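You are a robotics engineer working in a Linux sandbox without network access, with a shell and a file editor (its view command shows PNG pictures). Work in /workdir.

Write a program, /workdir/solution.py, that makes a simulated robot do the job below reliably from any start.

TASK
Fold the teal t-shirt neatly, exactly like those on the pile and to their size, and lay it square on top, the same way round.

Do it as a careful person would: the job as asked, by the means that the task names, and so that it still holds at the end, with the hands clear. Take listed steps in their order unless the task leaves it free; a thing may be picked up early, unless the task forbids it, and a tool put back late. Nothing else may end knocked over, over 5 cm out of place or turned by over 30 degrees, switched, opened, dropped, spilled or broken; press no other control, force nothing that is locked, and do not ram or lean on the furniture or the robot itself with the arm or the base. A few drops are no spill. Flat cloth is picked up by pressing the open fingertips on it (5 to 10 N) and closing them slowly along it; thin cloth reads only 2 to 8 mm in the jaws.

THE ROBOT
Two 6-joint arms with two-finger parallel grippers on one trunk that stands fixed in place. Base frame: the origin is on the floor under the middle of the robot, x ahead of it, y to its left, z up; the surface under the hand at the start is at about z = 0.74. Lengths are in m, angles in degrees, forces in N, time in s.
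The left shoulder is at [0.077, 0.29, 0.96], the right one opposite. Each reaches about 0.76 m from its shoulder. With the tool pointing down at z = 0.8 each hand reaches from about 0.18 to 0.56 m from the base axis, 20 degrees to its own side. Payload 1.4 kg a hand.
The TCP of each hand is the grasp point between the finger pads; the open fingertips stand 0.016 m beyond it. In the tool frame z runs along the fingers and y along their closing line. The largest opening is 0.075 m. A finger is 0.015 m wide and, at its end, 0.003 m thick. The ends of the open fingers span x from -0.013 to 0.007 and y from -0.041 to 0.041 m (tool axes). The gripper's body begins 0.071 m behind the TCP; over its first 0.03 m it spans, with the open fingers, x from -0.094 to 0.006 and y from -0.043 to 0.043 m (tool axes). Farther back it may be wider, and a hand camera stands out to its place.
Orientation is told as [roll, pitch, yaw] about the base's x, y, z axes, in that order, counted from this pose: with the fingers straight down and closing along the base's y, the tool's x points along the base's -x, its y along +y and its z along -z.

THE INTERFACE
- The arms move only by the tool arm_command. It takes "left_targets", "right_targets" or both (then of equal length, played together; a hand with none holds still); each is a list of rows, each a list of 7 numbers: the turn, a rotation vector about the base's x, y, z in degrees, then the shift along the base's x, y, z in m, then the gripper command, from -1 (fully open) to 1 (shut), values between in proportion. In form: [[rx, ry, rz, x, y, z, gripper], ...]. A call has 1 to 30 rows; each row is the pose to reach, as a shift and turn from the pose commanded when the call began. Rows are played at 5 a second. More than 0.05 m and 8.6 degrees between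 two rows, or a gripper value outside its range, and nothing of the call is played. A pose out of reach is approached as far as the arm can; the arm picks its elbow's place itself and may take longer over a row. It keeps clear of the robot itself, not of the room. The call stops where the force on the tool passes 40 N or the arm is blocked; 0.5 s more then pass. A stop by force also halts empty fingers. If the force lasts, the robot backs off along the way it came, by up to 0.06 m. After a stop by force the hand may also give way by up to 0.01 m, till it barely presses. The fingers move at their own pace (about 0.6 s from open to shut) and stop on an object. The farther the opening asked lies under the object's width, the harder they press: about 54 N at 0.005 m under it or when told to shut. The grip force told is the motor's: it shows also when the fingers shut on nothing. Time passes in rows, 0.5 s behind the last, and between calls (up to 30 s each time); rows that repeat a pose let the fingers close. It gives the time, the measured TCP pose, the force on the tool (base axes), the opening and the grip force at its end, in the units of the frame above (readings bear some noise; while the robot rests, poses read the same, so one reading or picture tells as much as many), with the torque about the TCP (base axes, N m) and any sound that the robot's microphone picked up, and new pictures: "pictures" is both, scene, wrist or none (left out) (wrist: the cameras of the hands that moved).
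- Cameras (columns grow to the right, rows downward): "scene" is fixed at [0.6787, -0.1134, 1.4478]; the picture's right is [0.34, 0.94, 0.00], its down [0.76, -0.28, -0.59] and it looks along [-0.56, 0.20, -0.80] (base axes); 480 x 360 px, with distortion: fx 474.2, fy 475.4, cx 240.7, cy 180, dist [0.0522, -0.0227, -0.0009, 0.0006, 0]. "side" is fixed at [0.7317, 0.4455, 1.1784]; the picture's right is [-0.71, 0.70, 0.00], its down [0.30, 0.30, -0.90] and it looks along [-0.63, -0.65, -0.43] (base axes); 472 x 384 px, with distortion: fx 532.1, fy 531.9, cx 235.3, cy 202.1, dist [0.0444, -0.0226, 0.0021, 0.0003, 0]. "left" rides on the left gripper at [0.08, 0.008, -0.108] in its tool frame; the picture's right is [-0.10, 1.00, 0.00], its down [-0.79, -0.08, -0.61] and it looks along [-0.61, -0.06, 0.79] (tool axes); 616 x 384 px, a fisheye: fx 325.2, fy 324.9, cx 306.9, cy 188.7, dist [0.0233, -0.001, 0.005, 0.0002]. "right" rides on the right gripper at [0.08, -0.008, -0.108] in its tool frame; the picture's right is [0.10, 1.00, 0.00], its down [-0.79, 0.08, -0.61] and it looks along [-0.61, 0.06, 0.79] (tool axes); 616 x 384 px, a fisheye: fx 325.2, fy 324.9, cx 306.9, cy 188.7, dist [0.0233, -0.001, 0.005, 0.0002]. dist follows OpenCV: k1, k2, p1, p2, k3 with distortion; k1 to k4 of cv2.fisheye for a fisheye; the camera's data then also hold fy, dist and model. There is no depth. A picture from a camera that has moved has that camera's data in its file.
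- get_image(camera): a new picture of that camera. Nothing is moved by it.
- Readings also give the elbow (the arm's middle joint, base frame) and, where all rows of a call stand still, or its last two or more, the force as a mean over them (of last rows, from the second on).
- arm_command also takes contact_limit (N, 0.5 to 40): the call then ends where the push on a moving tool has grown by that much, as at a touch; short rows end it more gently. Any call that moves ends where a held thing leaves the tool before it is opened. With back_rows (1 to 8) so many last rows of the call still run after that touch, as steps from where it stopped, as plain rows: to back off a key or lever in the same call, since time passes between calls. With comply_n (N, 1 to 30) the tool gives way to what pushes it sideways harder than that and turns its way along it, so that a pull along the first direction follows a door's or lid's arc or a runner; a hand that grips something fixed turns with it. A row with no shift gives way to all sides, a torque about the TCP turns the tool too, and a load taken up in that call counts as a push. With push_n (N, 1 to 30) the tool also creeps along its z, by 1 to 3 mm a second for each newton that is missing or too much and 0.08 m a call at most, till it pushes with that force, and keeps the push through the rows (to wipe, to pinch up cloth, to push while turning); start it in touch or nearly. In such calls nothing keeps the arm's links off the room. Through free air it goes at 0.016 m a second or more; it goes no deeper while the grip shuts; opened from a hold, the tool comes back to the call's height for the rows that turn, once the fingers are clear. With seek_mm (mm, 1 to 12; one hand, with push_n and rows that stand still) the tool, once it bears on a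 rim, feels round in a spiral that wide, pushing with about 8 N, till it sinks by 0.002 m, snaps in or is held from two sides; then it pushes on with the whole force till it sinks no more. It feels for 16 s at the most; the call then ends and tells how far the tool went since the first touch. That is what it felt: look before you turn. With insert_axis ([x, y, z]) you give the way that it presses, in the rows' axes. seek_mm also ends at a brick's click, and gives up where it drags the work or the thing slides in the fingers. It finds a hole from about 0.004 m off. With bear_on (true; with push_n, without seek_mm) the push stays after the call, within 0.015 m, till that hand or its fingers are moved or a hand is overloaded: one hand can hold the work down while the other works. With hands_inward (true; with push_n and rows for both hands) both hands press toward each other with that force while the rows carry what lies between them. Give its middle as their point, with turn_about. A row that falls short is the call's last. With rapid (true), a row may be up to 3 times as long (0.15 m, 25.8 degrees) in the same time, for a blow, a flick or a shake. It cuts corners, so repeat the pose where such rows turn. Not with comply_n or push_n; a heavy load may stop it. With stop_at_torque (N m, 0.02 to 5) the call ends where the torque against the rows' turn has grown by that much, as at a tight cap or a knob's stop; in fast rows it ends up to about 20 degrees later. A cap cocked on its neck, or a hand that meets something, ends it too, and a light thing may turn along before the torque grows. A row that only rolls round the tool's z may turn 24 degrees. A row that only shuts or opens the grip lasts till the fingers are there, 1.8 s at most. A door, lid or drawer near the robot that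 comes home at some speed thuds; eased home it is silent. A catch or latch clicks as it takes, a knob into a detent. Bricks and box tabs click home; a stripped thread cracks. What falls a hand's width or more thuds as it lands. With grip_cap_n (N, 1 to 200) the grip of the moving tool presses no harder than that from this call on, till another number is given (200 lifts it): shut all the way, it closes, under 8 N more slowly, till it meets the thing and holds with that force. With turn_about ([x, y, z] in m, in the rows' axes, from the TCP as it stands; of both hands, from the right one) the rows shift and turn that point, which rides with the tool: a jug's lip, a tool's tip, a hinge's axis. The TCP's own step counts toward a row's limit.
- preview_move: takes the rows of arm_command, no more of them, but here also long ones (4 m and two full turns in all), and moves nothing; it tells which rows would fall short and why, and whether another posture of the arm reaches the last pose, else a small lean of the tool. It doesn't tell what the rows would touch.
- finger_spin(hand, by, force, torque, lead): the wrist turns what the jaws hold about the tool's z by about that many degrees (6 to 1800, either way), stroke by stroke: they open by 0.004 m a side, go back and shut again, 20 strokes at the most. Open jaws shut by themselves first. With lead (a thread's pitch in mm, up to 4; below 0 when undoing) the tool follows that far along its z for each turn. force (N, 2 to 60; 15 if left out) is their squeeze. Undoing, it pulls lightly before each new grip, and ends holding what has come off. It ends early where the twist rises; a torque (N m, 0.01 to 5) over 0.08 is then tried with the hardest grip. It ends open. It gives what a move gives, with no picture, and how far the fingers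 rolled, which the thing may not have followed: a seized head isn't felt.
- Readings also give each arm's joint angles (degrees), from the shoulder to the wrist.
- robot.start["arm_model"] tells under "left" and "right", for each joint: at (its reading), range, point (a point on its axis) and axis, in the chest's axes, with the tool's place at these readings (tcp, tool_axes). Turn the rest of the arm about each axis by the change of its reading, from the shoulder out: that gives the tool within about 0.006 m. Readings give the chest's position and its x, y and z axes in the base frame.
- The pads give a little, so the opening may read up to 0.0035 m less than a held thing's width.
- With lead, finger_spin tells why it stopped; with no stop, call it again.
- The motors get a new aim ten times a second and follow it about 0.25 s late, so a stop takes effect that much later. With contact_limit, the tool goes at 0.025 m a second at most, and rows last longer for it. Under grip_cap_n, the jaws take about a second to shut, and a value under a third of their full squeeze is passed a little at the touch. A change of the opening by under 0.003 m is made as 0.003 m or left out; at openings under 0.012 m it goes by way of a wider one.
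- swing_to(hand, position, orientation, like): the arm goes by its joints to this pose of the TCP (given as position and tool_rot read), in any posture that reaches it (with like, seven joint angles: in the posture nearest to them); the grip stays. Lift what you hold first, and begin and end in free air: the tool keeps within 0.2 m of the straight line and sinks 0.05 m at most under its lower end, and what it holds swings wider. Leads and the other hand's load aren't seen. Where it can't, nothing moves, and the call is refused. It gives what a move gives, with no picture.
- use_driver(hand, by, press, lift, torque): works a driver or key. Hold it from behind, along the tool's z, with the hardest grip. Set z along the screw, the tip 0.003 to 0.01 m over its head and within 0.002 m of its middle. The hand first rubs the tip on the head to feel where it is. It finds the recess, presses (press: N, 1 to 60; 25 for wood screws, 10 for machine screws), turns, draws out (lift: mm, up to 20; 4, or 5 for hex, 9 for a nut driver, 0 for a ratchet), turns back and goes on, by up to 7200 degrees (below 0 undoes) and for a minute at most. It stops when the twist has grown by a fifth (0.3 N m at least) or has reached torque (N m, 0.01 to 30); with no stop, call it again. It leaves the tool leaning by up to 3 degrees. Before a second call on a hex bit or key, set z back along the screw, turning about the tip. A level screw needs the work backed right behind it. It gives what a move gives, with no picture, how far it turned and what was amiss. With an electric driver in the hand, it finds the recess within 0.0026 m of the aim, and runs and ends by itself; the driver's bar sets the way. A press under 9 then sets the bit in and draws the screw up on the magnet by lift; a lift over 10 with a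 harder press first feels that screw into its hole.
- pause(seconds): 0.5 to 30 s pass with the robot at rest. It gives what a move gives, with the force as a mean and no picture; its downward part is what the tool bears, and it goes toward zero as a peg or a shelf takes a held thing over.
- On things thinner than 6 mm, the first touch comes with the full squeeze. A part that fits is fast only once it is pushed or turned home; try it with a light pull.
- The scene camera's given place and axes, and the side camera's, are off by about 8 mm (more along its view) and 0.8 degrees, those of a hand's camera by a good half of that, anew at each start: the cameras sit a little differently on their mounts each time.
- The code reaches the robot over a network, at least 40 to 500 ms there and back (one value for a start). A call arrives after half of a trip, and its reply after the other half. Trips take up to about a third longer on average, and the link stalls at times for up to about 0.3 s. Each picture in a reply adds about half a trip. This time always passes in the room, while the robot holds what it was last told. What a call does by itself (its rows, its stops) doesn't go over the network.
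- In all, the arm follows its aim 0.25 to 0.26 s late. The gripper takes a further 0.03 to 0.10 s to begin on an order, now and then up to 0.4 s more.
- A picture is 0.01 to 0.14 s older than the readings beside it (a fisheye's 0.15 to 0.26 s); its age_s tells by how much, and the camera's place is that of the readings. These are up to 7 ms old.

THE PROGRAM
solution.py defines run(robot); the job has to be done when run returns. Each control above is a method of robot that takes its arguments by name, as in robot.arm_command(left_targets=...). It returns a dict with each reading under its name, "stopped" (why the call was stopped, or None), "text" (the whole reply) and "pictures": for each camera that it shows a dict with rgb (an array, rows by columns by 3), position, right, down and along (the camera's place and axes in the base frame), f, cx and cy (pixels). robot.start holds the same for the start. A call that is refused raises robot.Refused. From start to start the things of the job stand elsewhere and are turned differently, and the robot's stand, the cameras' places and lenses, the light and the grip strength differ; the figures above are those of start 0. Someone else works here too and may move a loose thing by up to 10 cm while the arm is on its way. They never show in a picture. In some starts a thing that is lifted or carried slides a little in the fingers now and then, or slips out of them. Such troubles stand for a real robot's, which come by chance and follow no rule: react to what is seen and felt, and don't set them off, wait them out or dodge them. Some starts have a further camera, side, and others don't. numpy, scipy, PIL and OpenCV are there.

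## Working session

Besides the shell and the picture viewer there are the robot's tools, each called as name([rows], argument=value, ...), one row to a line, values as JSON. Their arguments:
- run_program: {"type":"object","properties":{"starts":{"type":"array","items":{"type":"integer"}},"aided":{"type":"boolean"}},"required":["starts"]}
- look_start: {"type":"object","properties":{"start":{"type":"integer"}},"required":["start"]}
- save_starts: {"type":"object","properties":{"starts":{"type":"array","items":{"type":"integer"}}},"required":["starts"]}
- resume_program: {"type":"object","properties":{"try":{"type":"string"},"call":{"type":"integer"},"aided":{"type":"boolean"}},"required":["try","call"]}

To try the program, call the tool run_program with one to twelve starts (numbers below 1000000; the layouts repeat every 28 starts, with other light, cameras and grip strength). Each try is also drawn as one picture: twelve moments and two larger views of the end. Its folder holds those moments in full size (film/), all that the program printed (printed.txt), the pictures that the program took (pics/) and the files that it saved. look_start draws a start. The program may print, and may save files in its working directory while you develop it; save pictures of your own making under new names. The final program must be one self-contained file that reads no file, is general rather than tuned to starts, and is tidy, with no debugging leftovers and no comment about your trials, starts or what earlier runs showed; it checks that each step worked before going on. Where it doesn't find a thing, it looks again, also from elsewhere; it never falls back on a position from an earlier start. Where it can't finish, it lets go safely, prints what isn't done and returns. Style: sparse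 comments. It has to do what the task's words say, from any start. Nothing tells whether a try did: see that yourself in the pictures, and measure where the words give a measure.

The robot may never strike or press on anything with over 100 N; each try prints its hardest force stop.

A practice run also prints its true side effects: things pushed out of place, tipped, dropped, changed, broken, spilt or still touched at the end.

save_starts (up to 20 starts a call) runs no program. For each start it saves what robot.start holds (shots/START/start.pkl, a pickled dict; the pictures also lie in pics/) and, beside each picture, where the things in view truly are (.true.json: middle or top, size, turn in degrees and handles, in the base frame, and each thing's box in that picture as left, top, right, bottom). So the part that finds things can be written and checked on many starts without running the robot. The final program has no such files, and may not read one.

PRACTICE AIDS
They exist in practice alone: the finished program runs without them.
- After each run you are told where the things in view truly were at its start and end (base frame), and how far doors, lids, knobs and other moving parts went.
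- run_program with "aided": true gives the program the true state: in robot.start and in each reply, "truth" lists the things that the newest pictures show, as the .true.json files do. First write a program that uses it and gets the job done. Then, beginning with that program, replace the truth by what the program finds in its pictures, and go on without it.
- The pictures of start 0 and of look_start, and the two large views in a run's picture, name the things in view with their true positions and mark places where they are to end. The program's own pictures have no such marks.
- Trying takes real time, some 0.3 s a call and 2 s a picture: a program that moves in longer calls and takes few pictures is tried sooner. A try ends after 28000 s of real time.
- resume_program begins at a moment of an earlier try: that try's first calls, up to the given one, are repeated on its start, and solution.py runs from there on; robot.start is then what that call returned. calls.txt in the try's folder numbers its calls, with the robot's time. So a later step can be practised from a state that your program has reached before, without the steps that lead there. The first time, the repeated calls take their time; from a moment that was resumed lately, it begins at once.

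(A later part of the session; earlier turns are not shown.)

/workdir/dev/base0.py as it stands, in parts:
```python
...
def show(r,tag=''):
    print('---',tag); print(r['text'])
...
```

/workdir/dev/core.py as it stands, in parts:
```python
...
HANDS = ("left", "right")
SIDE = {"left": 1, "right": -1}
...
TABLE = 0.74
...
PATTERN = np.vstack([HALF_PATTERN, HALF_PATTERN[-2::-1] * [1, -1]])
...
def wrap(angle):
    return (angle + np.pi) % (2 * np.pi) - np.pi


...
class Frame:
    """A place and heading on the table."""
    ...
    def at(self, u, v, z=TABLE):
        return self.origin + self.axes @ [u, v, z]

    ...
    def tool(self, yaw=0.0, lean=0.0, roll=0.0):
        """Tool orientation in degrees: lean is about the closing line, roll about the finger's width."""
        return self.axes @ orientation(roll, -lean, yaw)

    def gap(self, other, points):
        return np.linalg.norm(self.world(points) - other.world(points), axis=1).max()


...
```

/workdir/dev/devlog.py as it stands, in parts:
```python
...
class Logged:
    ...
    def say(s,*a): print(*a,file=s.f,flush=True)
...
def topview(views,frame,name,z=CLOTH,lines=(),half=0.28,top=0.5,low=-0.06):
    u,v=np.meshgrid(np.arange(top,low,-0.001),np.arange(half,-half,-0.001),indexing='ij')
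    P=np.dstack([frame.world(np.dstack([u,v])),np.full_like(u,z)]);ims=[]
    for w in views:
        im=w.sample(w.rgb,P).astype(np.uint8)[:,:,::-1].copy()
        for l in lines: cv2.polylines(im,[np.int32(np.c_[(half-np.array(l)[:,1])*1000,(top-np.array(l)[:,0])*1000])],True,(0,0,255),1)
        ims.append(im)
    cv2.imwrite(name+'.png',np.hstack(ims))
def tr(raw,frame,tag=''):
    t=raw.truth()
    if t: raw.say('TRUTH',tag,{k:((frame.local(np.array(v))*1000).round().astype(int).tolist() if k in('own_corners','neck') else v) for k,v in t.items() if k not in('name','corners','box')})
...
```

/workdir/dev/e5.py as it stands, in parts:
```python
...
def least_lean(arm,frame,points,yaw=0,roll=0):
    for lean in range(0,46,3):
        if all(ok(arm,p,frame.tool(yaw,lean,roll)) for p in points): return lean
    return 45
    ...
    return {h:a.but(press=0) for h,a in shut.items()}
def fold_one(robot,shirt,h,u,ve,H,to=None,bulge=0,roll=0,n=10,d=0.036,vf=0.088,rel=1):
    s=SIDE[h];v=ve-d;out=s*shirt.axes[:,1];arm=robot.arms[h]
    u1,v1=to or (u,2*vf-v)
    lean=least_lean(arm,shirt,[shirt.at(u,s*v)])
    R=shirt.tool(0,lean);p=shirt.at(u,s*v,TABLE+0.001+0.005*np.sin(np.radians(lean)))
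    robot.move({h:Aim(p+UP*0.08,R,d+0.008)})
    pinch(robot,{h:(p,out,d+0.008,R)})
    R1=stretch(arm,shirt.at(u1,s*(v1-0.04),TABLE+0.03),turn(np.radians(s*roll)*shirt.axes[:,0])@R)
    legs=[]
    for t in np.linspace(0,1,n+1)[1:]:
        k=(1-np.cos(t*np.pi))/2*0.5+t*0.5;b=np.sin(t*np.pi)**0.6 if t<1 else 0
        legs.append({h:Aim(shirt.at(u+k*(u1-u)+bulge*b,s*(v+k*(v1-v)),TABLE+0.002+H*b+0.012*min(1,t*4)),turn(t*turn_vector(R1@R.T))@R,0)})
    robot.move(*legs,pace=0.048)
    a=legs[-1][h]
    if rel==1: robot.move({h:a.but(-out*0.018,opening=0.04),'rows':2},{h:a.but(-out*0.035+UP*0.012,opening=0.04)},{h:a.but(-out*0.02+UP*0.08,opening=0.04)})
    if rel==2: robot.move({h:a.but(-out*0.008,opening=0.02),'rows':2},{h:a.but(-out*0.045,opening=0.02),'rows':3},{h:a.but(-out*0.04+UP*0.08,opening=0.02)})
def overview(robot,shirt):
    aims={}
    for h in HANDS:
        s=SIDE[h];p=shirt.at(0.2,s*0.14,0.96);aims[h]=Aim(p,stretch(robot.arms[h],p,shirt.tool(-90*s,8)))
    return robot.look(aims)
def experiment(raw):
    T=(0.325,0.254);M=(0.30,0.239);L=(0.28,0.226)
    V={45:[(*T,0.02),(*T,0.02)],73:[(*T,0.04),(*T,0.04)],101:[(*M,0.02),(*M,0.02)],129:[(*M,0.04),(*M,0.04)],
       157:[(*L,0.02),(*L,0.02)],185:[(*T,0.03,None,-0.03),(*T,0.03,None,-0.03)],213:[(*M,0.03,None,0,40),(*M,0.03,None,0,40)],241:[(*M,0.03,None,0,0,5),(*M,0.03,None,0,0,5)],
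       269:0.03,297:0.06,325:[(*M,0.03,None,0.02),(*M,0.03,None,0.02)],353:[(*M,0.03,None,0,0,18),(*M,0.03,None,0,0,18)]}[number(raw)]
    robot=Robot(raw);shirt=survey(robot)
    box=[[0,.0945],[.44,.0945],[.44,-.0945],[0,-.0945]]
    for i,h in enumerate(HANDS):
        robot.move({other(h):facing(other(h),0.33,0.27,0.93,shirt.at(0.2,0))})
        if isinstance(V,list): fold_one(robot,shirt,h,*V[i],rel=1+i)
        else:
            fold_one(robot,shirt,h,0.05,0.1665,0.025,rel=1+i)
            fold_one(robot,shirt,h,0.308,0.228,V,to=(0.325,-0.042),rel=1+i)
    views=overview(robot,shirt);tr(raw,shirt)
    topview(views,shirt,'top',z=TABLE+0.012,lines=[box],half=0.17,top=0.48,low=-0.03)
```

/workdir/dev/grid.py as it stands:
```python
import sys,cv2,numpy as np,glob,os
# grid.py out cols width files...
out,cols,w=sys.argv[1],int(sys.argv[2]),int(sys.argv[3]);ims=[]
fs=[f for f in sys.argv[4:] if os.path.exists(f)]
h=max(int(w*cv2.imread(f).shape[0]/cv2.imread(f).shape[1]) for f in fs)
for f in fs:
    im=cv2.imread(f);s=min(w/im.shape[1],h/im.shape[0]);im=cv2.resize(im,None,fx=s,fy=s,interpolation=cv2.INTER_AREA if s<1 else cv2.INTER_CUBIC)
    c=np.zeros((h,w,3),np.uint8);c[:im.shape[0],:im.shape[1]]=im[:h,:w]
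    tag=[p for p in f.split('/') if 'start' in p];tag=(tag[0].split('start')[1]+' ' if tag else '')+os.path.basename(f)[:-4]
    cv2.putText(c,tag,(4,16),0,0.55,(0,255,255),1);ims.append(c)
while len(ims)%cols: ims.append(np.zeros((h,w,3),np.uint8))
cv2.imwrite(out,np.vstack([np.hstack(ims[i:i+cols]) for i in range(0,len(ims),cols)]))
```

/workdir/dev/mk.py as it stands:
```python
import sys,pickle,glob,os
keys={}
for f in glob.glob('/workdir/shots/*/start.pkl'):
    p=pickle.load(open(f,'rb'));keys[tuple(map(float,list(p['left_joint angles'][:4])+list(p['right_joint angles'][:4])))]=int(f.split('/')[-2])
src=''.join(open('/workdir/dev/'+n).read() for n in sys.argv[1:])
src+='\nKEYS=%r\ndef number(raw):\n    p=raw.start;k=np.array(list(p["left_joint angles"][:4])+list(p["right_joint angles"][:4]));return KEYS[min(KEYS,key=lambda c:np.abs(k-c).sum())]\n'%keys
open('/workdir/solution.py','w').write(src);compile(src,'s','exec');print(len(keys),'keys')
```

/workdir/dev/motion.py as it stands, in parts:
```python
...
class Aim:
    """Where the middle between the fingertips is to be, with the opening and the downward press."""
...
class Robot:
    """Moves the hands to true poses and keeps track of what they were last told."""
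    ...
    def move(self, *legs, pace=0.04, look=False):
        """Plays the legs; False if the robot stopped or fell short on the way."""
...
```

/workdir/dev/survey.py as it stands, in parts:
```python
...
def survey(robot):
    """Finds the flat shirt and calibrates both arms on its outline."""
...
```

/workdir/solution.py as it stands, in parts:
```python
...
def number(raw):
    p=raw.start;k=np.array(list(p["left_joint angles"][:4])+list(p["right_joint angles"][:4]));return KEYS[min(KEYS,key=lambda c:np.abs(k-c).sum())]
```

View /tmp/g.png

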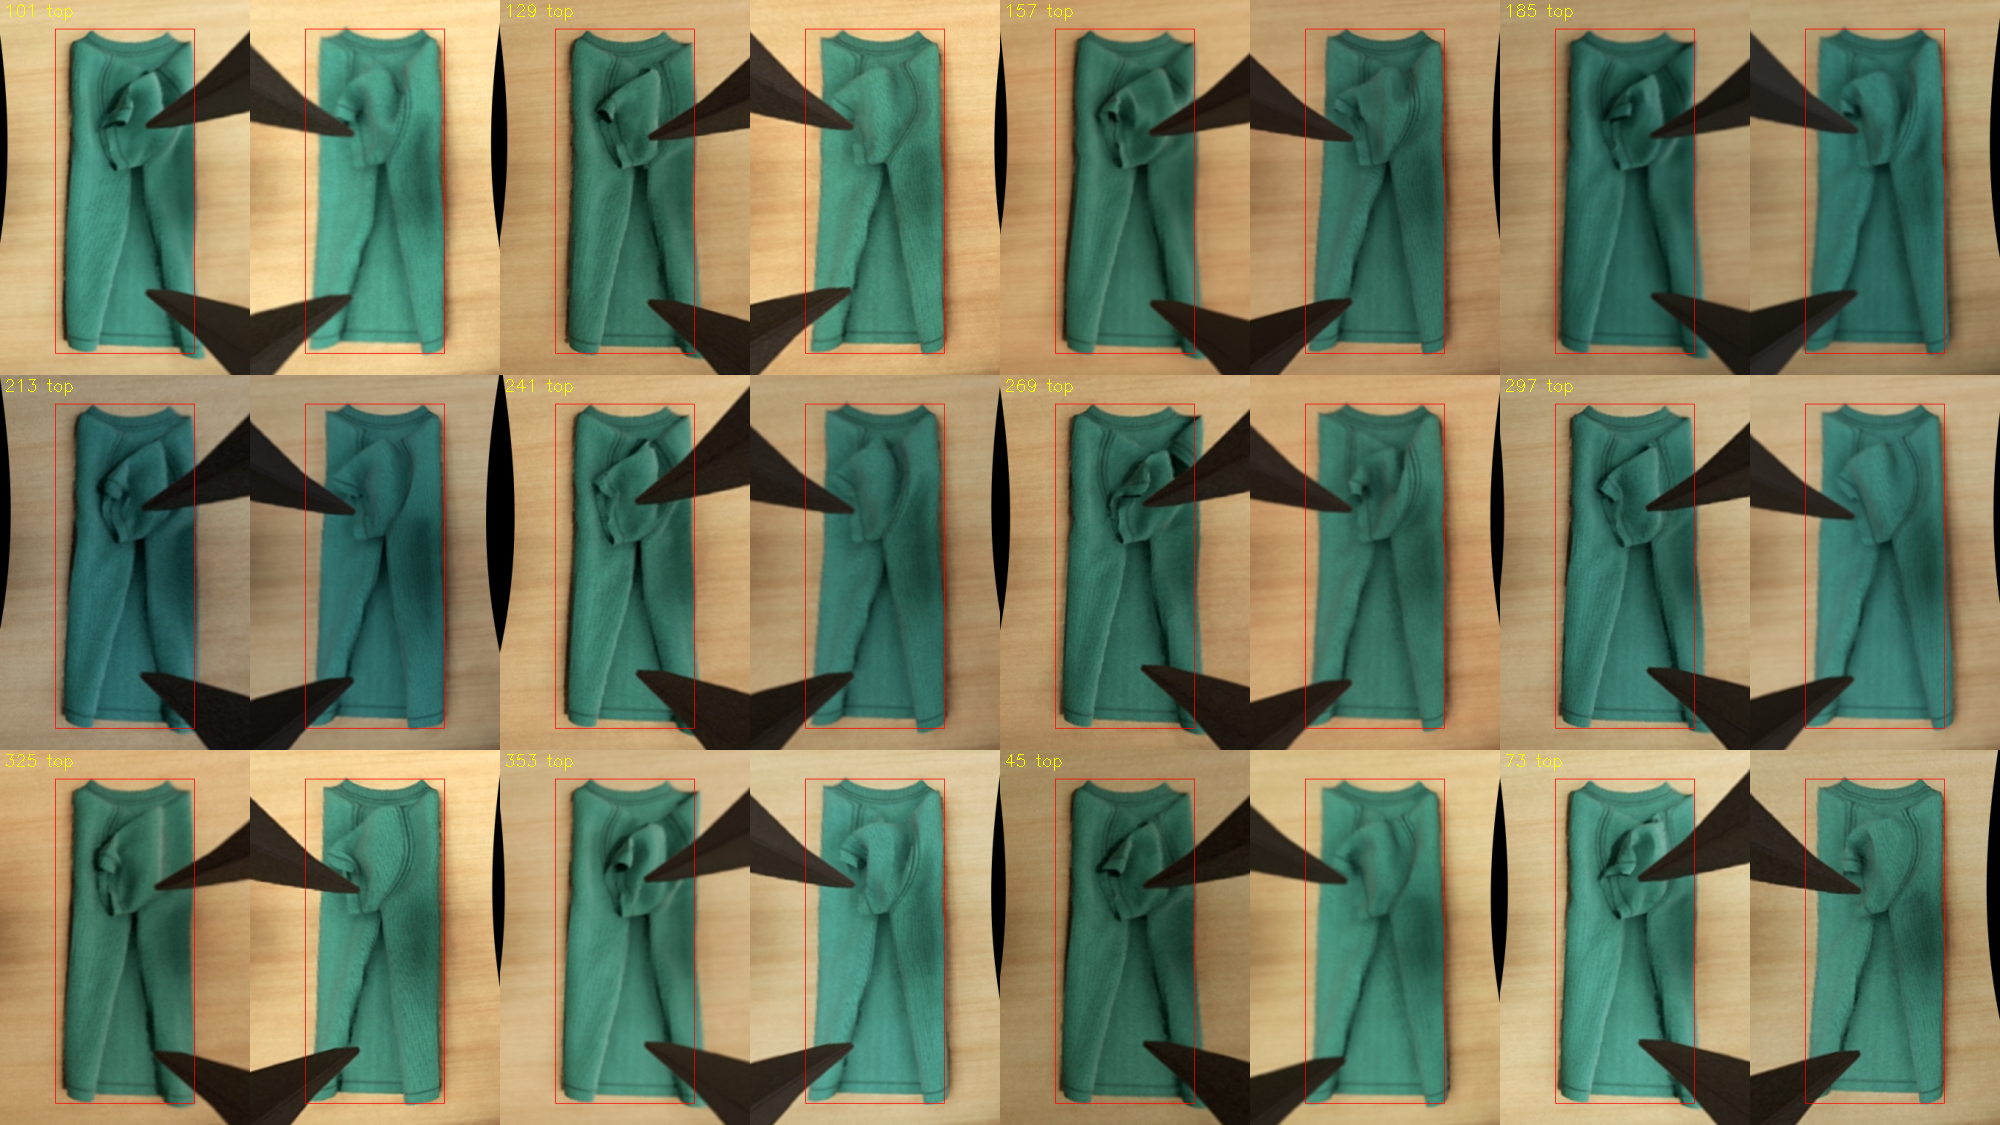

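```bash
cd /workdir/dev; sed -i 's/vf=0.088,rel=1/vf=0.097,rel=1/; s/to=(0.325,-0.042)/to=(0.325,-0.024)/' e5.py; python3 mk.py core.py motion.py survey.py devlog.py e5.py
```

```text
40 keys
```

run_program(starts=[45,73,101,129,157,185,213,241,269,297,325,353], aided=true)

```text
start 45: the program ran to its end; ended at 48 s after 16 calls; force stops 0; side effects: none; picture: runs/012_start45/film.png
truly, at the start (base frame, m): teal t-shirt middle [0.448, 0.002, 0.742], its own corners (two of the hem, then the upper outer ends) [[0.203, -0.143, 0.742], [0.232, 0.189, 0.742], [0.585, 0.243, 0.743], [0.54, -0.259, 0.743]], the middle of its top edge [0.65, -0.016, 0.742], 100% lying open; folded teal t-shirt middle [0.407, -0.444, 0.792], turned -76.0 degrees; folded teal t-shirt middle [0.419, -0.44, 0.771], turned -75.0 degrees; folded teal t-shirt middle [0.412, -0.434, 0.75], turned -77.0 degrees
truly, at the end (base frame, m): teal t-shirt middle [0.451, -0.008, 0.748], its own corners (two of the hem, then the upper outer ends) [[0.216, -0.067, 0.747], [0.24, 0.102, 0.755], [0.556, -0.028, 0.76], [0.562, 0.015, 0.763]], the middle of its top edge [0.651, -0.019, 0.742], 54% lying open; folded teal t-shirt middle [0.407, -0.444, 0.792], turned -76.0 degrees; folded teal t-shirt middle [0.419, -0.44, 0.771], turned -75.0 degrees; folded teal t-shirt middle [0.412, -0.434, 0.75], turned -77.0 degrees

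start 73: the program ran to its end; ended at 44 s after 16 calls; force stops 0; side effects: none; picture: runs/012_start73/film.png
truly, at the start (base frame, m): teal t-shirt middle [0.448, 0.002, 0.742], its own corners (two of the hem, then the upper outer ends) [[0.203, -0.143, 0.742], [0.232, 0.189, 0.742], [0.585, 0.243, 0.743], [0.54, -0.259, 0.743]], the middle of its top edge [0.65, -0.016, 0.742], 100% lying open; folded teal t-shirt middle [0.407, -0.444, 0.792], turned -76.0 degrees; folded teal t-shirt middle [0.419, -0.44, 0.771], turned -75.0 degrees; folded teal t-shirt middle [0.412, -0.434, 0.75], turned -77.0 degrees
truly, at the end (base frame, m): teal t-shirt middle [0.45, -0.004, 0.747], its own corners (two of the hem, then the upper outer ends) [[0.216, -0.067, 0.747], [0.237, 0.113, 0.748], [0.554, -0.034, 0.754], [0.561, 0.02, 0.765]], the middle of its top edge [0.65, -0.02, 0.742], 56% lying open; folded teal t-shirt middle [0.407, -0.444, 0.792], turned -76.0 degrees; folded teal t-shirt middle [0.419, -0.44, 0.771], turned -75.0 degrees; folded teal t-shirt middle [0.412, -0.434, 0.75], turned -77.0 degrees

start 101: the program ran to its end; ended at 46 s after 16 calls; force stops 0; side effects: none; picture: runs/012_start101/film.png
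truly, at the start (base frame, m): teal t-shirt middle [0.448, 0.002, 0.742], its own corners (two of the hem, then the upper outer ends) [[0.203, -0.143, 0.742], [0.232, 0.189, 0.742], [0.585, 0.243, 0.743], [0.54, -0.259, 0.743]], the middle of its top edge [0.65, -0.016, 0.742], 100% lying open; folded teal t-shirt middle [0.407, -0.444, 0.792], turned -76.0 degrees; folded teal t-shirt middle [0.419, -0.44, 0.771], turned -75.0 degrees; folded teal t-shirt middle [0.412, -0.434, 0.75], turned -77.0 degrees
truly, at the end (base frame, m): teal t-shirt middle [0.45, -0.003, 0.747], its own corners (two of the hem, then the upper outer ends) [[0.212, -0.068, 0.747], [0.24, 0.111, 0.748], [0.547, -0.016, 0.765], [0.537, -0.006, 0.784]], the middle of its top edge [0.649, -0.021, 0.742], 56% lying open; folded teal t-shirt middle [0.407, -0.444, 0.792], turned -76.0 degrees; folded teal t-shirt middle [0.419, -0.44, 0.771], turned -75.0 degrees; folded teal t-shirt middle [0.412, -0.434, 0.75], turned -77.0 degrees

start 129: the program ran to its end; ended at 44 s after 16 calls; force stops 0; side effects: none; picture: runs/012_start129/film.png
truly, at the start (base frame, m): teal t-shirt middle [0.448, 0.002, 0.742], its own corners (two of the hem, then the upper outer ends) [[0.203, -0.143, 0.742], [0.232, 0.189, 0.742], [0.585, 0.243, 0.743], [0.54, -0.259, 0.743]], the middle of its top edge [0.65, -0.016, 0.742], 100% lying open; folded teal t-shirt middle [0.407, -0.444, 0.792], turned -76.0 degrees; folded teal t-shirt middle [0.419, -0.44, 0.771], turned -75.0 degrees; folded teal t-shirt middle [0.412, -0.434, 0.75], turned -77.0 degrees
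truly, at the end (base frame, m): teal t-shirt middle [0.45, -0.007, 0.747], its own corners (two of the hem, then the upper outer ends) [[0.215, -0.065, 0.747], [0.243, 0.102, 0.749], [0.558, -0.006, 0.751], [0.559, 0.012, 0.771]], the middle of its top edge [0.649, -0.02, 0.742], 55% lying open; folded teal t-shirt middle [0.407, -0.444, 0.792], turned -76.0 degrees; folded teal t-shirt middle [0.419, -0.44, 0.771], turned -75.0 degrees; folded teal t-shirt middle [0.412, -0.434, 0.75], turned -77.0 degrees

start 157: the program ran to its end; ended at 50 s after 16 calls; force stops 0; side effects: none; picture: runs/012_start157/film.png
truly, at the start (base frame, m): teal t-shirt middle [0.448, 0.002, 0.742], its own corners (two of the hem, then the upper outer ends) [[0.203, -0.143, 0.742], [0.232, 0.189, 0.742], [0.585, 0.243, 0.743], [0.54, -0.259, 0.743]], the middle of its top edge [0.65, -0.016, 0.742], 100% lying open; folded teal t-shirt middle [0.407, -0.444, 0.792], turned -76.0 degrees; folded teal t-shirt middle [0.419, -0.44, 0.771], turned -75.0 degrees; folded teal t-shirt middle [0.412, -0.434, 0.75], turned -77.0 degrees
truly, at the end (base frame, m): teal t-shirt middle [0.447, -0.005, 0.747], its own corners (two of the hem, then the upper outer ends) [[0.21, -0.073, 0.746], [0.236, 0.114, 0.747], [0.552, 0.014, 0.763], [0.512, -0.065, 0.763]], the middle of its top edge [0.647, -0.017, 0.742], 58% lying open; folded teal t-shirt middle [0.407, -0.444, 0.792], turned -76.0 degrees; folded teal t-shirt middle [0.419, -0.44, 0.771], turned -75.0 degrees; folded teal t-shirt middle [0.412, -0.434, 0.75], turned -77.0 degrees

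start 185: the program ran to its end; ended at 46 s after 16 calls; force stops 0; side effects: none; picture: runs/012_start185/film.png
truly, at the start (base frame, m): teal t-shirt middle [0.448, 0.002, 0.742], its own corners (two of the hem, then the upper outer ends) [[0.203, -0.143, 0.742], [0.232, 0.189, 0.742], [0.585, 0.243, 0.743], [0.54, -0.259, 0.743]], the middle of its top edge [0.65, -0.016, 0.742], 100% lying open; folded teal t-shirt middle [0.407, -0.444, 0.792], turned -76.0 degrees; folded teal t-shirt middle [0.419, -0.44, 0.771], turned -75.0 degrees; folded teal t-shirt middle [0.412, -0.434, 0.75], turned -77.0 degrees
truly, at the end (base frame, m): teal t-shirt middle [0.45, -0.004, 0.747], its own corners (two of the hem, then the upper outer ends) [[0.211, -0.07, 0.746], [0.238, 0.107, 0.747], [0.557, -0.021, 0.751], [0.564, 0.019, 0.759]], the middle of its top edge [0.651, -0.021, 0.742], 57% lying open; folded teal t-shirt middle [0.407, -0.444, 0.792], turned -76.0 degrees; folded teal t-shirt middle [0.419, -0.44, 0.771], turned -75.0 degrees; folded teal t-shirt middle [0.412, -0.434, 0.75], turned -77.0 degrees

start 213: the program ran to its end; ended at 43 s after 16 calls; force stops 0; side effects: none; picture: runs/012_start213/film.png
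truly, at the start (base frame, m): teal t-shirt middle [0.448, 0.002, 0.742], its own corners (two of the hem, then the upper outer ends) [[0.203, -0.143, 0.742], [0.232, 0.189, 0.742], [0.585, 0.243, 0.743], [0.54, -0.259, 0.743]], the middle of its top edge [0.65, -0.016, 0.742], 100% lying open; folded teal t-shirt middle [0.407, -0.444, 0.792], turned -76.0 degrees; folded teal t-shirt middle [0.419, -0.44, 0.771], turned -75.0 degrees; folded teal t-shirt middle [0.412, -0.434, 0.75], turned -77.0 degrees
truly, at the end (base frame, m): teal t-shirt middle [0.448, -0.008, 0.747], its own corners (two of the hem, then the upper outer ends) [[0.21, -0.069, 0.746], [0.237, 0.104, 0.746], [0.536, -0.053, 0.758], [0.527, -0.01, 0.777]], the middle of its top edge [0.648, -0.02, 0.742], 57% lying open; folded teal t-shirt middle [0.407, -0.444, 0.792], turned -76.0 degrees; folded teal t-shirt middle [0.419, -0.44, 0.771], turned -75.0 degrees; folded teal t-shirt middle [0.412, -0.434, 0.75], turned -77.0 degrees

start 241: the program ran to its end; ended at 47 s after 16 calls; force stops 0; side effects: none; picture: runs/012_start241/film.png
truly, at the start (base frame, m): teal t-shirt middle [0.448, 0.002, 0.742], its own corners (two of the hem, then the upper outer ends) [[0.203, -0.143, 0.742], [0.232, 0.189, 0.742], [0.585, 0.243, 0.743], [0.54, -0.259, 0.743]], the middle of its top edge [0.65, -0.016, 0.742], 100% lying open; folded teal t-shirt middle [0.407, -0.444, 0.792], turned -76.0 degrees; folded teal t-shirt middle [0.419, -0.44, 0.771], turned -75.0 degrees; folded teal t-shirt middle [0.412, -0.434, 0.75], turned -77.0 degrees
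truly, at the end (base frame, m): teal t-shirt middle [0.449, -0.003, 0.748], its own corners (two of the hem, then the upper outer ends) [[0.211, -0.058, 0.746], [0.242, 0.097, 0.746], [0.549, -0.002, 0.749], [0.531, 0.027, 0.78]], the middle of its top edge [0.649, -0.02, 0.742], 53% lying open; folded teal t-shirt middle [0.407, -0.444, 0.792], turned -76.0 degrees; folded teal t-shirt middle [0.419, -0.44, 0.771], turned -75.0 degrees; folded teal t-shirt middle [0.412, -0.434, 0.75], turned -77.0 degrees

start 269: the program ran to its end; ended at 65 s after 24 calls; force stops 0; side effects: none; picture: runs/012_start269/film.png
truly, at the start (base frame, m): teal t-shirt middle [0.448, 0.002, 0.742], its own corners (two of the hem, then the upper outer ends) [[0.203, -0.143, 0.742], [0.232, 0.189, 0.742], [0.585, 0.243, 0.743], [0.54, -0.259, 0.743]], the middle of its top edge [0.65, -0.016, 0.742], 100% lying open; folded teal t-shirt middle [0.407, -0.444, 0.792], turned -76.0 degrees; folded teal t-shirt middle [0.419, -0.44, 0.771], turned -75.0 degrees; folded teal t-shirt middle [0.412, -0.434, 0.75], turned -77.0 degrees
truly, at the end (base frame, m): teal t-shirt middle [0.437, 0.0, 0.748], its own corners (two of the hem, then the upper outer ends) [[0.215, -0.014, 0.757], [0.232, 0.025, 0.757], [0.523, -0.014, 0.754], [0.538, 0.041, 0.757]], the middle of its top edge [0.635, -0.018, 0.742], 53% lying open; folded teal t-shirt middle [0.407, -0.444, 0.792], turned -76.0 degrees; folded teal t-shirt middle [0.419, -0.44, 0.771], turned -75.0 degrees; folded teal t-shirt middle [0.412, -0.434, 0.75], turned -77.0 degrees

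start 297: the program ran to its end; ended at 74 s after 24 calls; force stops 0; side effects: none; picture: runs/012_start297/film.png
truly, at the start (base frame, m): teal t-shirt middle [0.448, 0.002, 0.742], its own corners (two of the hem, then the upper outer ends) [[0.203, -0.143, 0.742], [0.232, 0.189, 0.742], [0.585, 0.243, 0.743], [0.54, -0.259, 0.743]], the middle of its top edge [0.65, -0.016, 0.742], 100% lying open; folded teal t-shirt middle [0.407, -0.444, 0.792], turned -76.0 degrees; folded teal t-shirt middle [0.419, -0.44, 0.771], turned -75.0 degrees; folded teal t-shirt middle [0.412, -0.434, 0.75], turned -77.0 degrees
truly, at the end (base frame, m): teal t-shirt middle [0.434, 0.0, 0.748], its own corners (two of the hem, then the upper outer ends) [[0.215, -0.016, 0.757], [0.215, 0.039, 0.757], [0.52, -0.019, 0.757], [0.546, 0.039, 0.759]], the middle of its top edge [0.633, -0.015, 0.742], 52% lying open; folded teal t-shirt middle [0.407, -0.444, 0.792], turned -76.0 degrees; folded teal t-shirt middle [0.419, -0.44, 0.771], turned -75.0 degrees; folded teal t-shirt middle [0.412, -0.434, 0.75], turned -77.0 degrees

start 325: the program ran to its end; ended at 45 s after 16 calls; force stops 0; side effects: none; picture: runs/012_start325/film.png
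truly, at the start (base frame, m): teal t-shirt middle [0.448, 0.002, 0.742], its own corners (two of the hem, then the upper outer ends) [[0.203, -0.143, 0.742], [0.232, 0.189, 0.742], [0.585, 0.243, 0.743], [0.54, -0.259, 0.743]], the middle of its top edge [0.65, -0.016, 0.742], 100% lying open; folded teal t-shirt middle [0.407, -0.444, 0.792], turned -76.0 degrees; folded teal t-shirt middle [0.419, -0.44, 0.771], turned -75.0 degrees; folded teal t-shirt middle [0.412, -0.434, 0.75], turned -77.0 degrees
truly, at the end (base frame, m): teal t-shirt middle [0.453, 0.002, 0.748], its own corners (two of the hem, then the upper outer ends) [[0.217, -0.057, 0.747], [0.258, 0.145, 0.755], [0.544, 0.016, 0.752], [0.54, -0.011, 0.785]], the middle of its top edge [0.647, -0.021, 0.742], 58% lying open; folded teal t-shirt middle [0.407, -0.444, 0.792], turned -76.0 degrees; folded teal t-shirt middle [0.419, -0.44, 0.771], turned -75.0 degrees; folded teal t-shirt middle [0.412, -0.434, 0.75], turned -77.0 degrees

start 353: the program ran to its end; ended at 45 s after 16 calls; force stops 0; side effects: none; picture: runs/012_start353/film.png
truly, at the start (base frame, m): teal t-shirt middle [0.448, 0.002, 0.742], its own corners (two of the hem, then the upper outer ends) [[0.203, -0.143, 0.742], [0.232, 0.189, 0.742], [0.585, 0.243, 0.743], [0.54, -0.259, 0.743]], the middle of its top edge [0.65, -0.016, 0.742], 100% lying open; folded teal t-shirt middle [0.407, -0.444, 0.792], turned -76.0 degrees; folded teal t-shirt middle [0.419, -0.44, 0.771], turned -75.0 degrees; folded teal t-shirt middle [0.412, -0.434, 0.75], turned -77.0 degrees
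truly, at the end (base frame, m): teal t-shirt middle [0.452, -0.006, 0.748], its own corners (two of the hem, then the upper outer ends) [[0.211, -0.07, 0.746], [0.246, 0.098, 0.755], [0.566, 0.011, 0.756], [0.539, 0.006, 0.783]], the middle of its top edge [0.649, -0.024, 0.742], 54% lying open; folded teal t-shirt middle [0.407, -0.444, 0.792], turned -76.0 degrees; folded teal t-shirt middle [0.419, -0.44, 0.771], turned -75.0 degrees; folded teal t-shirt middle [0.412, -0.434, 0.75], turned -77.0 degrees
```

```bash
cd /workdir/runs; R=$(ls | tail -1 | cut -c1-3); python3 ../dev/grid.py /tmp/g.png 4 500 $(ls -v ${R}_start*/top.png); grep TRUTH $(ls -v ${R}_start*/trace.txt) | cut -d/ -f1,2- | sed 's/trace.txt:TRUTH//; s/.centre.*top_z/top/'
```

```text
012_start45/  {top': 0.769, 'own_corners': [[12, -86], [22, 84], [348, -19], [350, 25]], 'lies_open': 0.54, 'neck': [442, -2]}
012_start73/  {top': 0.766, 'own_corners': [[8, -88], [16, 93], [343, -31], [346, 24]], 'lies_open': 0.56, 'neck': [438, -10]}
012_start101/  {top': 0.784, 'own_corners': [[8, -89], [20, 92], [337, -9], [326, 0]], 'lies_open': 0.56, 'neck': [439, -5]}
012_start129/  {top': 0.773, 'own_corners': [[11, -86], [25, 83], [348, 3], [347, 21]], 'lies_open': 0.55, 'neck': [440, -3]}
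012_start157/  {top': 0.774, 'own_corners': [[8, -94], [17, 95], [341, 23], [308, -60]], 'lies_open': 0.58, 'neck': [438, 0]}
012_start185/  {top': 0.776, 'own_corners': [[8, -91], [20, 88], [349, -12], [352, 28]], 'lies_open': 0.57, 'neck': [442, -4]}
012_start213/  {top': 0.783, 'own_corners': [[7, -89], [19, 85], [330, -46], [318, -4]], 'lies_open': 0.57, 'neck': [439, -4]}
012_start241/  {top': 0.782, 'own_corners': [[7, -79], [24, 78], [339, 6], [318, 34]], 'lies_open': 0.53, 'neck': [440, -3]}
012_start269/  {top': 0.777, 'own_corners': [[8, -33], [21, 8], [314, -4], [324, 52]], 'lies_open': 0.53, 'neck': [426, 2]}
012_start297/  {top': 0.768, 'own_corners': [[8, -37], [3, 18], [312, -14], [333, 46]], 'lies_open': 0.52, 'neck': [424, 0]}
012_start325/  {top': 0.785, 'own_corners': [[13, -78], [36, 127], [332, 23], [331, -4]], 'lies_open': 0.58, 'neck': [438, -5]}
012_start353/  {top': 0.784, 'own_corners': [[8, -91], [29, 80], [355, 21], [328, 14]], 'lies_open': 0.54, 'neck': [441, -7]}
```

View /tmp/g.png

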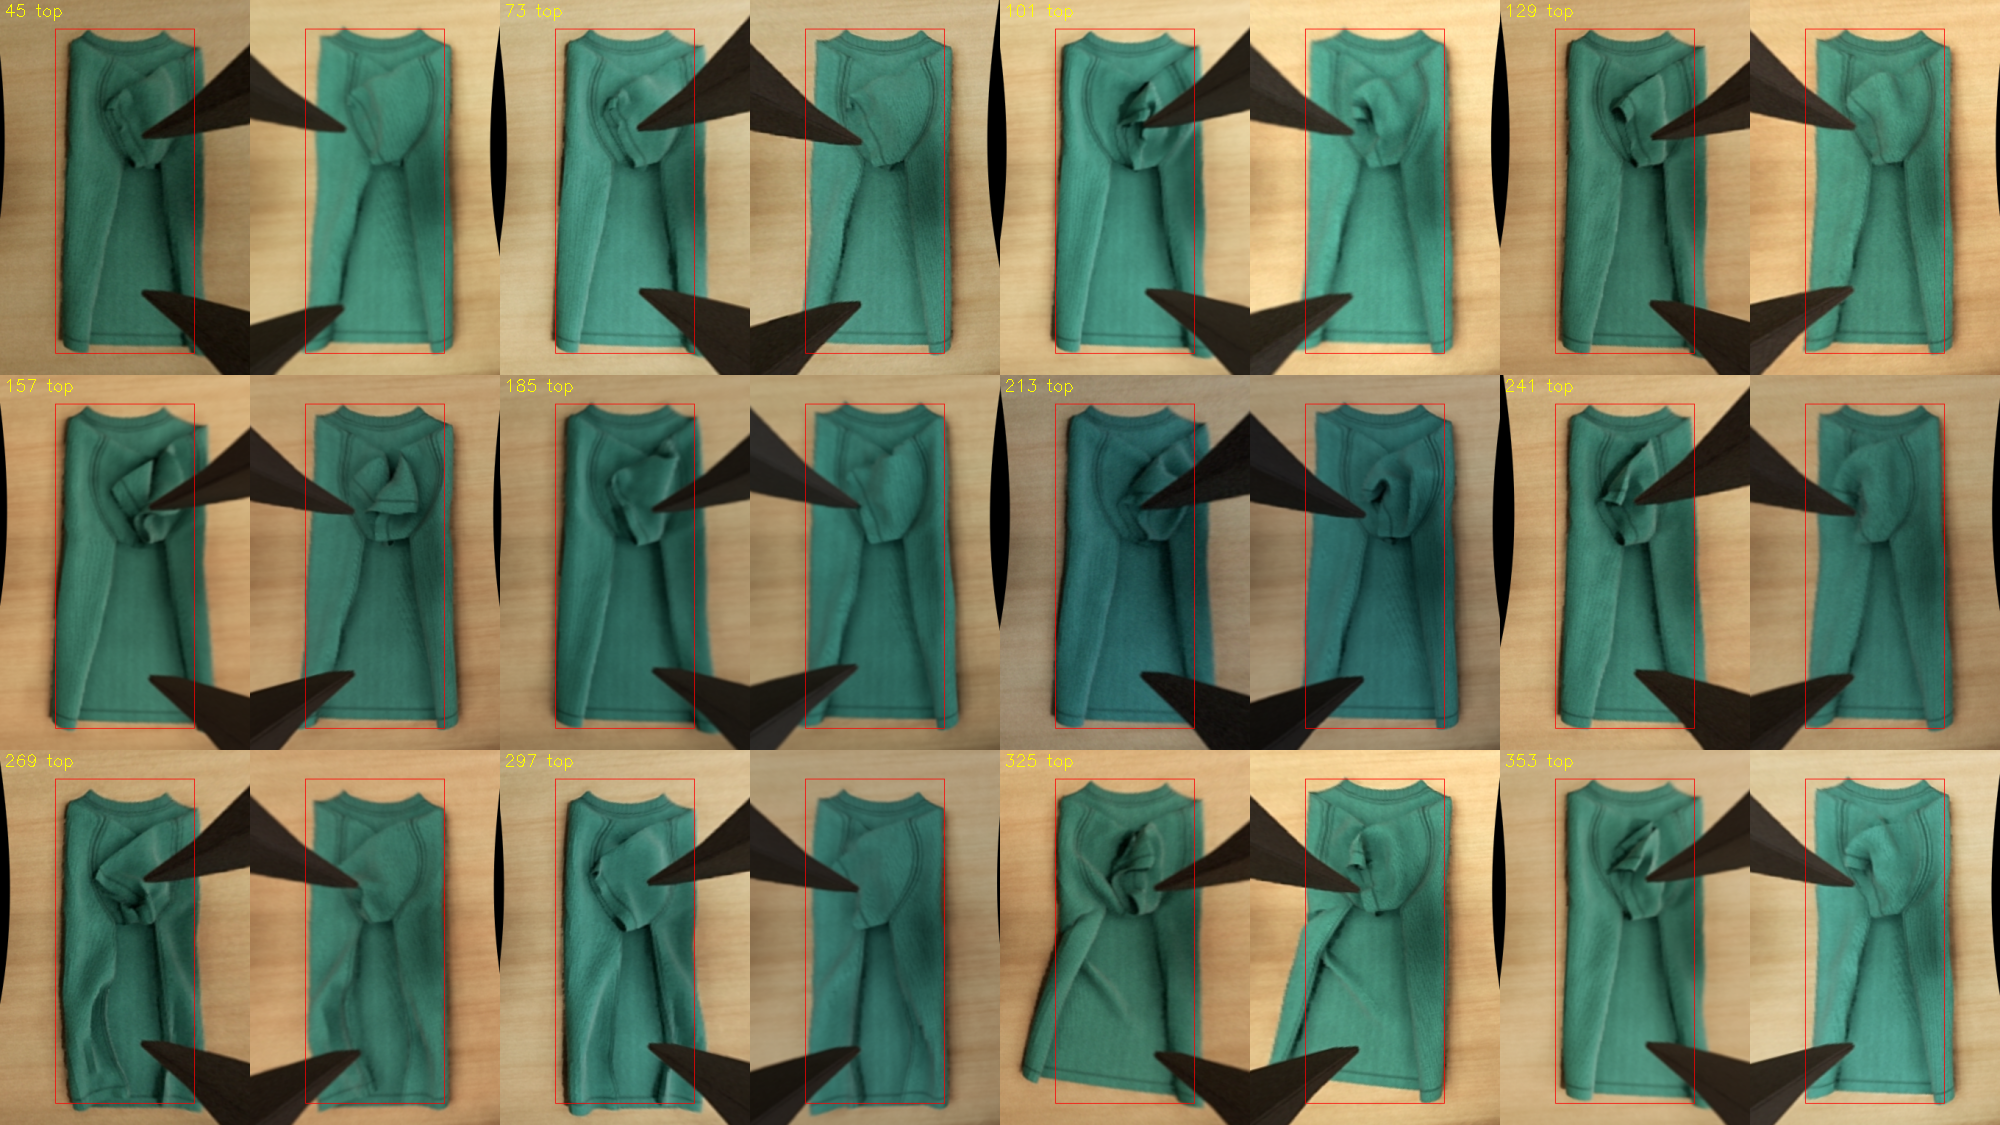

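```bash
cd /workdir/dev; sed -n '1,/^def experiment/p' e5.py | head -n -1 > common.py; cat > e6.py <<'E'
def slide(robot,a,b,spots,force):
    legs=[];n=int(np.ceil(max(a.gap(b,np.array([p for p in spots.values()]))/0.015,2)))
    frames=[Frame(*(a.origin+(b.origin-a.origin)*t)[:2],a.angle+t*wrap(b.angle-a.angle)) for t in np.linspace(0,1,n+1)]
    lean={h:max(least_lean(robot.arms[h],f,[f.at(*spots[h])]) for f in (a,b)) for h in spots}
    robot.robot.say('lean',lean)
    pose=lambda f,z,press:{h:Aim(f.at(*spots[h],TABLE+0.002+z+0.005*np.sin(np.radians(lean[h]))),f.tool(0,lean[h]),press=press) for h in spots}
    robot.move(pose(a,0.05,0),{**pose(a,0.006,0),'rows':2},{**pose(a,0,force),'rows':2},{'rows':1})
    robot.move(*[pose(f,0,force) for f in frames[1:]],{'rows':1})
    robot.move({**pose(b,0.004,0),'rows':2},pose(b,0.06,0))
def experiment(raw):
    N=number(raw)
    y,u,v,force={2:(0.10,0.14,0.11,4),16:(0.06,0.08,0.11,4),23:(0.04,0.16,0.11,2.5),25:(0,0.2,0.11,4),27:(0,0.16,0.12,6),10:(0,0.2,0.12,3)}[N]
    robot=Robot(raw);shirt=survey(robot);goal=Frame(0.22,y,0)
    slide(robot,shirt,goal,{h:(u,SIDE[h]*v) for h in HANDS},force)
    views=overview(robot,goal);tr(raw,goal)
    topview(views,goal,'top',lines=[PATTERN],top=0.52,half=0.3)
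E
python3 mk.py core.py motion.py survey.py devlog.py common.py e6.py
cat > show.sh <<'E'
#!/bin/bash
# show.sh cols width file...
cd /workdir/runs; R=$(ls | tail -1 | cut -c1-3); c=$1; w=$2; shift; shift
fs=""; for d in $(ls -dv ${R}_start*); do for f in "$@"; do fs="$fs $d/$f"; done; done
python3 ../dev/grid.py /tmp/g.png $c $w $fs
grep -E 'TRUTH|Error|Unfinished|! [^t]|stop' $(ls -v ${R}_start*/trace.txt) | sed 's/.*_start//; s/.trace.txt:/ /; s/.centre.*top_z/top/' | cut -c1-240
E
chmod +x show.sh
```

```text
40 keys
```

run_program(starts=[2,10,16,23,25,27], aided=true)

```text
start 2: the program ran to its end; ended at 30 s after 9 calls; force stops 0; side effects: none; picture: runs/013_start2/film.png
truly, at the start (base frame, m): teal t-shirt middle [0.555, 0.153, 0.742], its own corners (two of the hem, then the upper outer ends) [[0.351, -0.046, 0.742], [0.301, 0.283, 0.742], [0.631, 0.419, 0.743], [0.706, -0.08, 0.743]], the middle of its top edge [0.756, 0.183, 0.742], 100% lying open; folded teal t-shirt middle [0.562, -0.273, 0.792], turned -106.0 degrees; folded teal t-shirt middle [0.571, -0.281, 0.771], turned -105.0 degrees; folded teal t-shirt middle [0.566, -0.273, 0.75], turned -107.0 degrees
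truly, at the end (base frame, m): teal t-shirt middle [0.46, 0.115, 0.742], its own corners (two of the hem, then the upper outer ends) [[0.24, -0.06, 0.735], [0.235, 0.267, 0.72], [0.563, 0.371, 0.743], [0.585, -0.132, 0.742]], the middle of its top edge [0.662, 0.123, 0.742], 100% lying open; folded teal t-shirt middle [0.562, -0.273, 0.792], turned -106.0 degrees; folded teal t-shirt middle [0.571, -0.281, 0.771], turned -105.0 degrees; folded teal t-shirt middle [0.566, -0.273, 0.75], turned -107.0 degrees

start 10: the program ran to its end; ended at 27 s after 9 calls; force stops 0; side effects: none; picture: runs/013_start10/film.png
truly, at the start (base frame, m): teal t-shirt middle [0.484, 0.074, 0.742], its own corners (two of the hem, then the upper outer ends) [[0.213, -0.015, 0.742], [0.313, 0.302, 0.742], [0.669, 0.28, 0.743], [0.517, -0.201, 0.743]], the middle of its top edge [0.677, 0.013, 0.742], 100% lying open; folded teal t-shirt middle [0.34, -0.431, 0.792], turned -76.0 degrees; folded teal t-shirt middle [0.351, -0.427, 0.771], turned -75.0 degrees; folded teal t-shirt middle [0.344, -0.422, 0.75], turned -77.0 degrees
truly, at the end (base frame, m): teal t-shirt middle [0.447, 0.015, 0.742], its own corners (two of the hem, then the upper outer ends) [[0.213, -0.144, 0.742], [0.233, 0.189, 0.742], [0.556, 0.266, 0.742], [0.559, -0.238, 0.742]], the middle of its top edge [0.647, 0.014, 0.742], 100% lying open; folded teal t-shirt middle [0.34, -0.431, 0.792], turned -76.0 degrees; folded teal t-shirt middle [0.351, -0.427, 0.771], turned -75.0 degrees; folded teal t-shirt middle [0.344, -0.422, 0.75], turned -77.0 degrees

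start 16: the program ran to its end; ended at 26 s after 9 calls; force stops 0; side effects: none; picture: runs/013_start16/film.png
truly, at the start (base frame, m): teal t-shirt middle [0.574, 0.123, 0.742], its own corners (two of the hem, then the upper outer ends) [[0.373, -0.08, 0.742], [0.318, 0.249, 0.742], [0.646, 0.391, 0.743], [0.729, -0.107, 0.743]], the middle of its top edge [0.774, 0.156, 0.742], 100% lying open; folded teal t-shirt middle [0.559, -0.318, 0.792], turned -67.0 degrees
truly, at the end (base frame, m): teal t-shirt middle [0.455, 0.065, 0.742], its own corners (two of the hem, then the upper outer ends) [[0.235, -0.094, 0.721], [0.234, 0.233, 0.725], [0.574, 0.315, 0.743], [0.565, -0.188, 0.742]], the middle of its top edge [0.657, 0.061, 0.742], 100% lying open; folded teal t-shirt middle [0.559, -0.318, 0.792], turned -67.0 degrees; folded teal t-shirt middle [0.569, -0.32, 0.771], turned -66.0 degrees; folded teal t-shirt middle [0.562, -0.315, 0.75], turned -68.0 degrees

start 23: the program ran to its end; ended at 27 s after 9 calls; force stops 0; side effects: none; picture: runs/013_start23/film.png
truly, at the start (base frame, m): teal t-shirt middle [0.537, 0.06, 0.742], its own corners (two of the hem, then the upper outer ends) [[0.266, -0.029, 0.742], [0.367, 0.289, 0.742], [0.723, 0.266, 0.743], [0.57, -0.215, 0.743]], the middle of its top edge [0.73, -0.001, 0.742], 100% lying open; folded teal t-shirt middle [0.377, -0.344, 0.792], turned -91.0 degrees; folded teal t-shirt middle [0.388, -0.347, 0.771], turned -90.0 degrees; folded teal t-shirt middle [0.381, -0.343, 0.75], turned -93.0 degrees
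truly, at the end (base frame, m): teal t-shirt middle [0.457, 0.036, 0.742], its own corners (two of the hem, then the upper outer ends) [[0.22, -0.121, 0.742], [0.237, 0.211, 0.742], [0.579, 0.285, 0.743], [0.564, -0.219, 0.742]], the middle of its top edge [0.659, 0.03, 0.742], 100% lying open; folded teal t-shirt middle [0.377, -0.344, 0.792], turned -91.0 degrees; folded teal t-shirt middle [0.388, -0.347, 0.771], turned -90.0 degrees; folded teal t-shirt middle [0.381, -0.343, 0.75], turned -93.0 degrees

start 25: the program ran to its end; ended at 10 s after 3 calls; force stops 0; side effects: none; picture: runs/013_start25/film.png
truly, at the start (base frame, m): teal t-shirt middle [0.423, -0.094, 0.742], its own corners (two of the hem, then the upper outer ends) [[0.223, -0.298, 0.742], [0.167, 0.031, 0.742], [0.493, 0.174, 0.743], [0.579, -0.323, 0.743]], the middle of its top edge [0.623, -0.06, 0.742], 100% lying open; folded teal t-shirt middle [0.469, -0.533, 0.792], turned -109.0 degrees; folded teal t-shirt middle [0.477, -0.54, 0.771], turned -107.0 degrees; folded teal t-shirt middle [0.472, -0.531, 0.75], turned -110.0 degrees
truly, at the end (base frame, m): teal t-shirt middle [0.423, -0.094, 0.742], its own corners (two of the hem, then the upper outer ends) [[0.223, -0.298, 0.742], [0.167, 0.031, 0.742], [0.493, 0.174, 0.743], [0.579, -0.323, 0.743]], the middle of its top edge [0.623, -0.06, 0.742], 100% lying open; folded teal t-shirt middle [0.469, -0.533, 0.792], turned -109.0 degrees; folded teal t-shirt middle [0.477, -0.54, 0.771], turned -107.0 degrees; folded teal t-shirt middle [0.472, -0.531, 0.75], turned -110.0 degrees
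hand].append((self.joints_for(hand, aim, near), aim))
                       ~~~~~~~~~~~~~~~^^^^^^^^^^^^^^^^^
  File "solution.py", line 393, in joints_for
    raise Unfinished(f"the {hand} hand cannot reach {aim.tip.round(2)}")
<run_path>.Unfinished: the right hand cannot reach [ 0.55 -0.24  0.9 ]

start 27: the program ran to its end; ended at 28 s after 9 calls; force stops 0; side effects: none; picture: runs/013_start27/film.png
truly, at the start (base frame, m): teal t-shirt middle [0.494, -0.035, 0.742], its own corners (two of the hem, then the upper outer ends) [[0.303, -0.247, 0.742], [0.233, 0.079, 0.742], [0.553, 0.236, 0.743], [0.659, -0.257, 0.743]], the middle of its top edge [0.692, 0.008, 0.742], 100% lying open; folded teal t-shirt middle [0.453, -0.531, 0.792], turned -67.0 degrees; folded teal t-shirt middle [0.463, -0.533, 0.771], turned -66.0 degrees; folded teal t-shirt middle [0.456, -0.528, 0.75], turned -69.0 degrees
truly, at the end (base frame, m): teal t-shirt middle [0.46, -0.01, 0.742], its own corners (two of the hem, then the upper outer ends) [[0.238, -0.182, 0.742], [0.226, 0.15, 0.742], [0.566, 0.243, 0.741], [0.579, -0.259, 0.743]], the middle of its top edge [0.661, -0.005, 0.742], 100% lying open; folded teal t-shirt middle [0.453, -0.531, 0.792], turned -67.0 degrees; folded teal t-shirt middle [0.463, -0.533, 0.771], turned -66.0 degrees; folded teal t-shirt middle [0.456, -0.528, 0.75], turned -69.0 degrees
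```

```bash
/workdir/dev/show.sh 2 800 top.png; tail -7 /workdir/runs/013_start2/trace.txt | cut -c1-200
```

```text
2 TRUTH  {top': 0.747, 'own_corners': [[20, -160], [15, 167], [343, 271], [365, -232]], 'lies_open': 1.0, 'neck': [442, 23]}
10 TRUTH  {top': 0.757, 'own_corners': [[-7, -144], [13, 189], [336, 266], [339, -238]], 'lies_open': 1.0, 'neck': [427, 14]}
16 TRUTH  {top': 0.746, 'own_corners': [[15, -154], [14, 173], [354, 255], [345, -248]], 'lies_open': 1.0, 'neck': [437, 1]}
23 TRUTH  {top': 0.747, 'own_corners': [[0, -161], [17, 171], [359, 245], [344, -259]], 'lies_open': 1.0, 'neck': [439, -10]}
25     raise Unfinished(f"the {hand} hand cannot reach {aim.tip.round(2)}")
25 <run_path>.Unfinished: the right hand cannot reach [ 0.55 -0.24  0.9 ]
27 TRUTH  {top': 0.748, 'own_corners': [[18, -182], [6, 150], [346, 243], [359, -259]], 'lies_open': 1.0, 'neck': [441, -5]}
calib 12 [1.2 2.  1.  0.9 1.2 6.9 1.9 3.2 3.  1.2 1.4]
lean {'left': 0, 'right': 9}
#6 arm_command t=21.9 wall 9  | l n14 [0.451, 0.249, 0.759] F[0, -1, 3] w75.0 g0 | r n14 [0.469, 0.033, 0.761] F[3, 2, 5] w74.9 g0
#7 arm_command t=24.6 wall 28  | l n10 [0.368, 0.221, 0.759] F[2, 1, 2] w75.0 g0 | r n10 [0.36, 0.006, 0.761] F[3, 1, 3] w75.0 g0
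#8 arm_command t=26.2 wall 12  | l n4 [0.355, 0.222, 0.818] F[-1, 2, 0] w75.0 g0 | r n4 [0.349, -0.003, 0.815] F[0, -2, -2] w75.0 g0
#9 arm_command t=30.0 wall 6  | l n15 [0.414, 0.25, 0.974] F[-2, -1, -2] w75.0 g0 | r n15 [0.41, -0.031, 0.981] F[-4, -2, -2] w75.0 g0
TRUTH  {'centre': [0.46, 0.115, 0.742], 'top_z': 0.747, 'own_corners': [[20, -160], [15, 167], [343, 271], [365, -232]], 'lies_open': 1.0, 'neck': [442, 23]}
```

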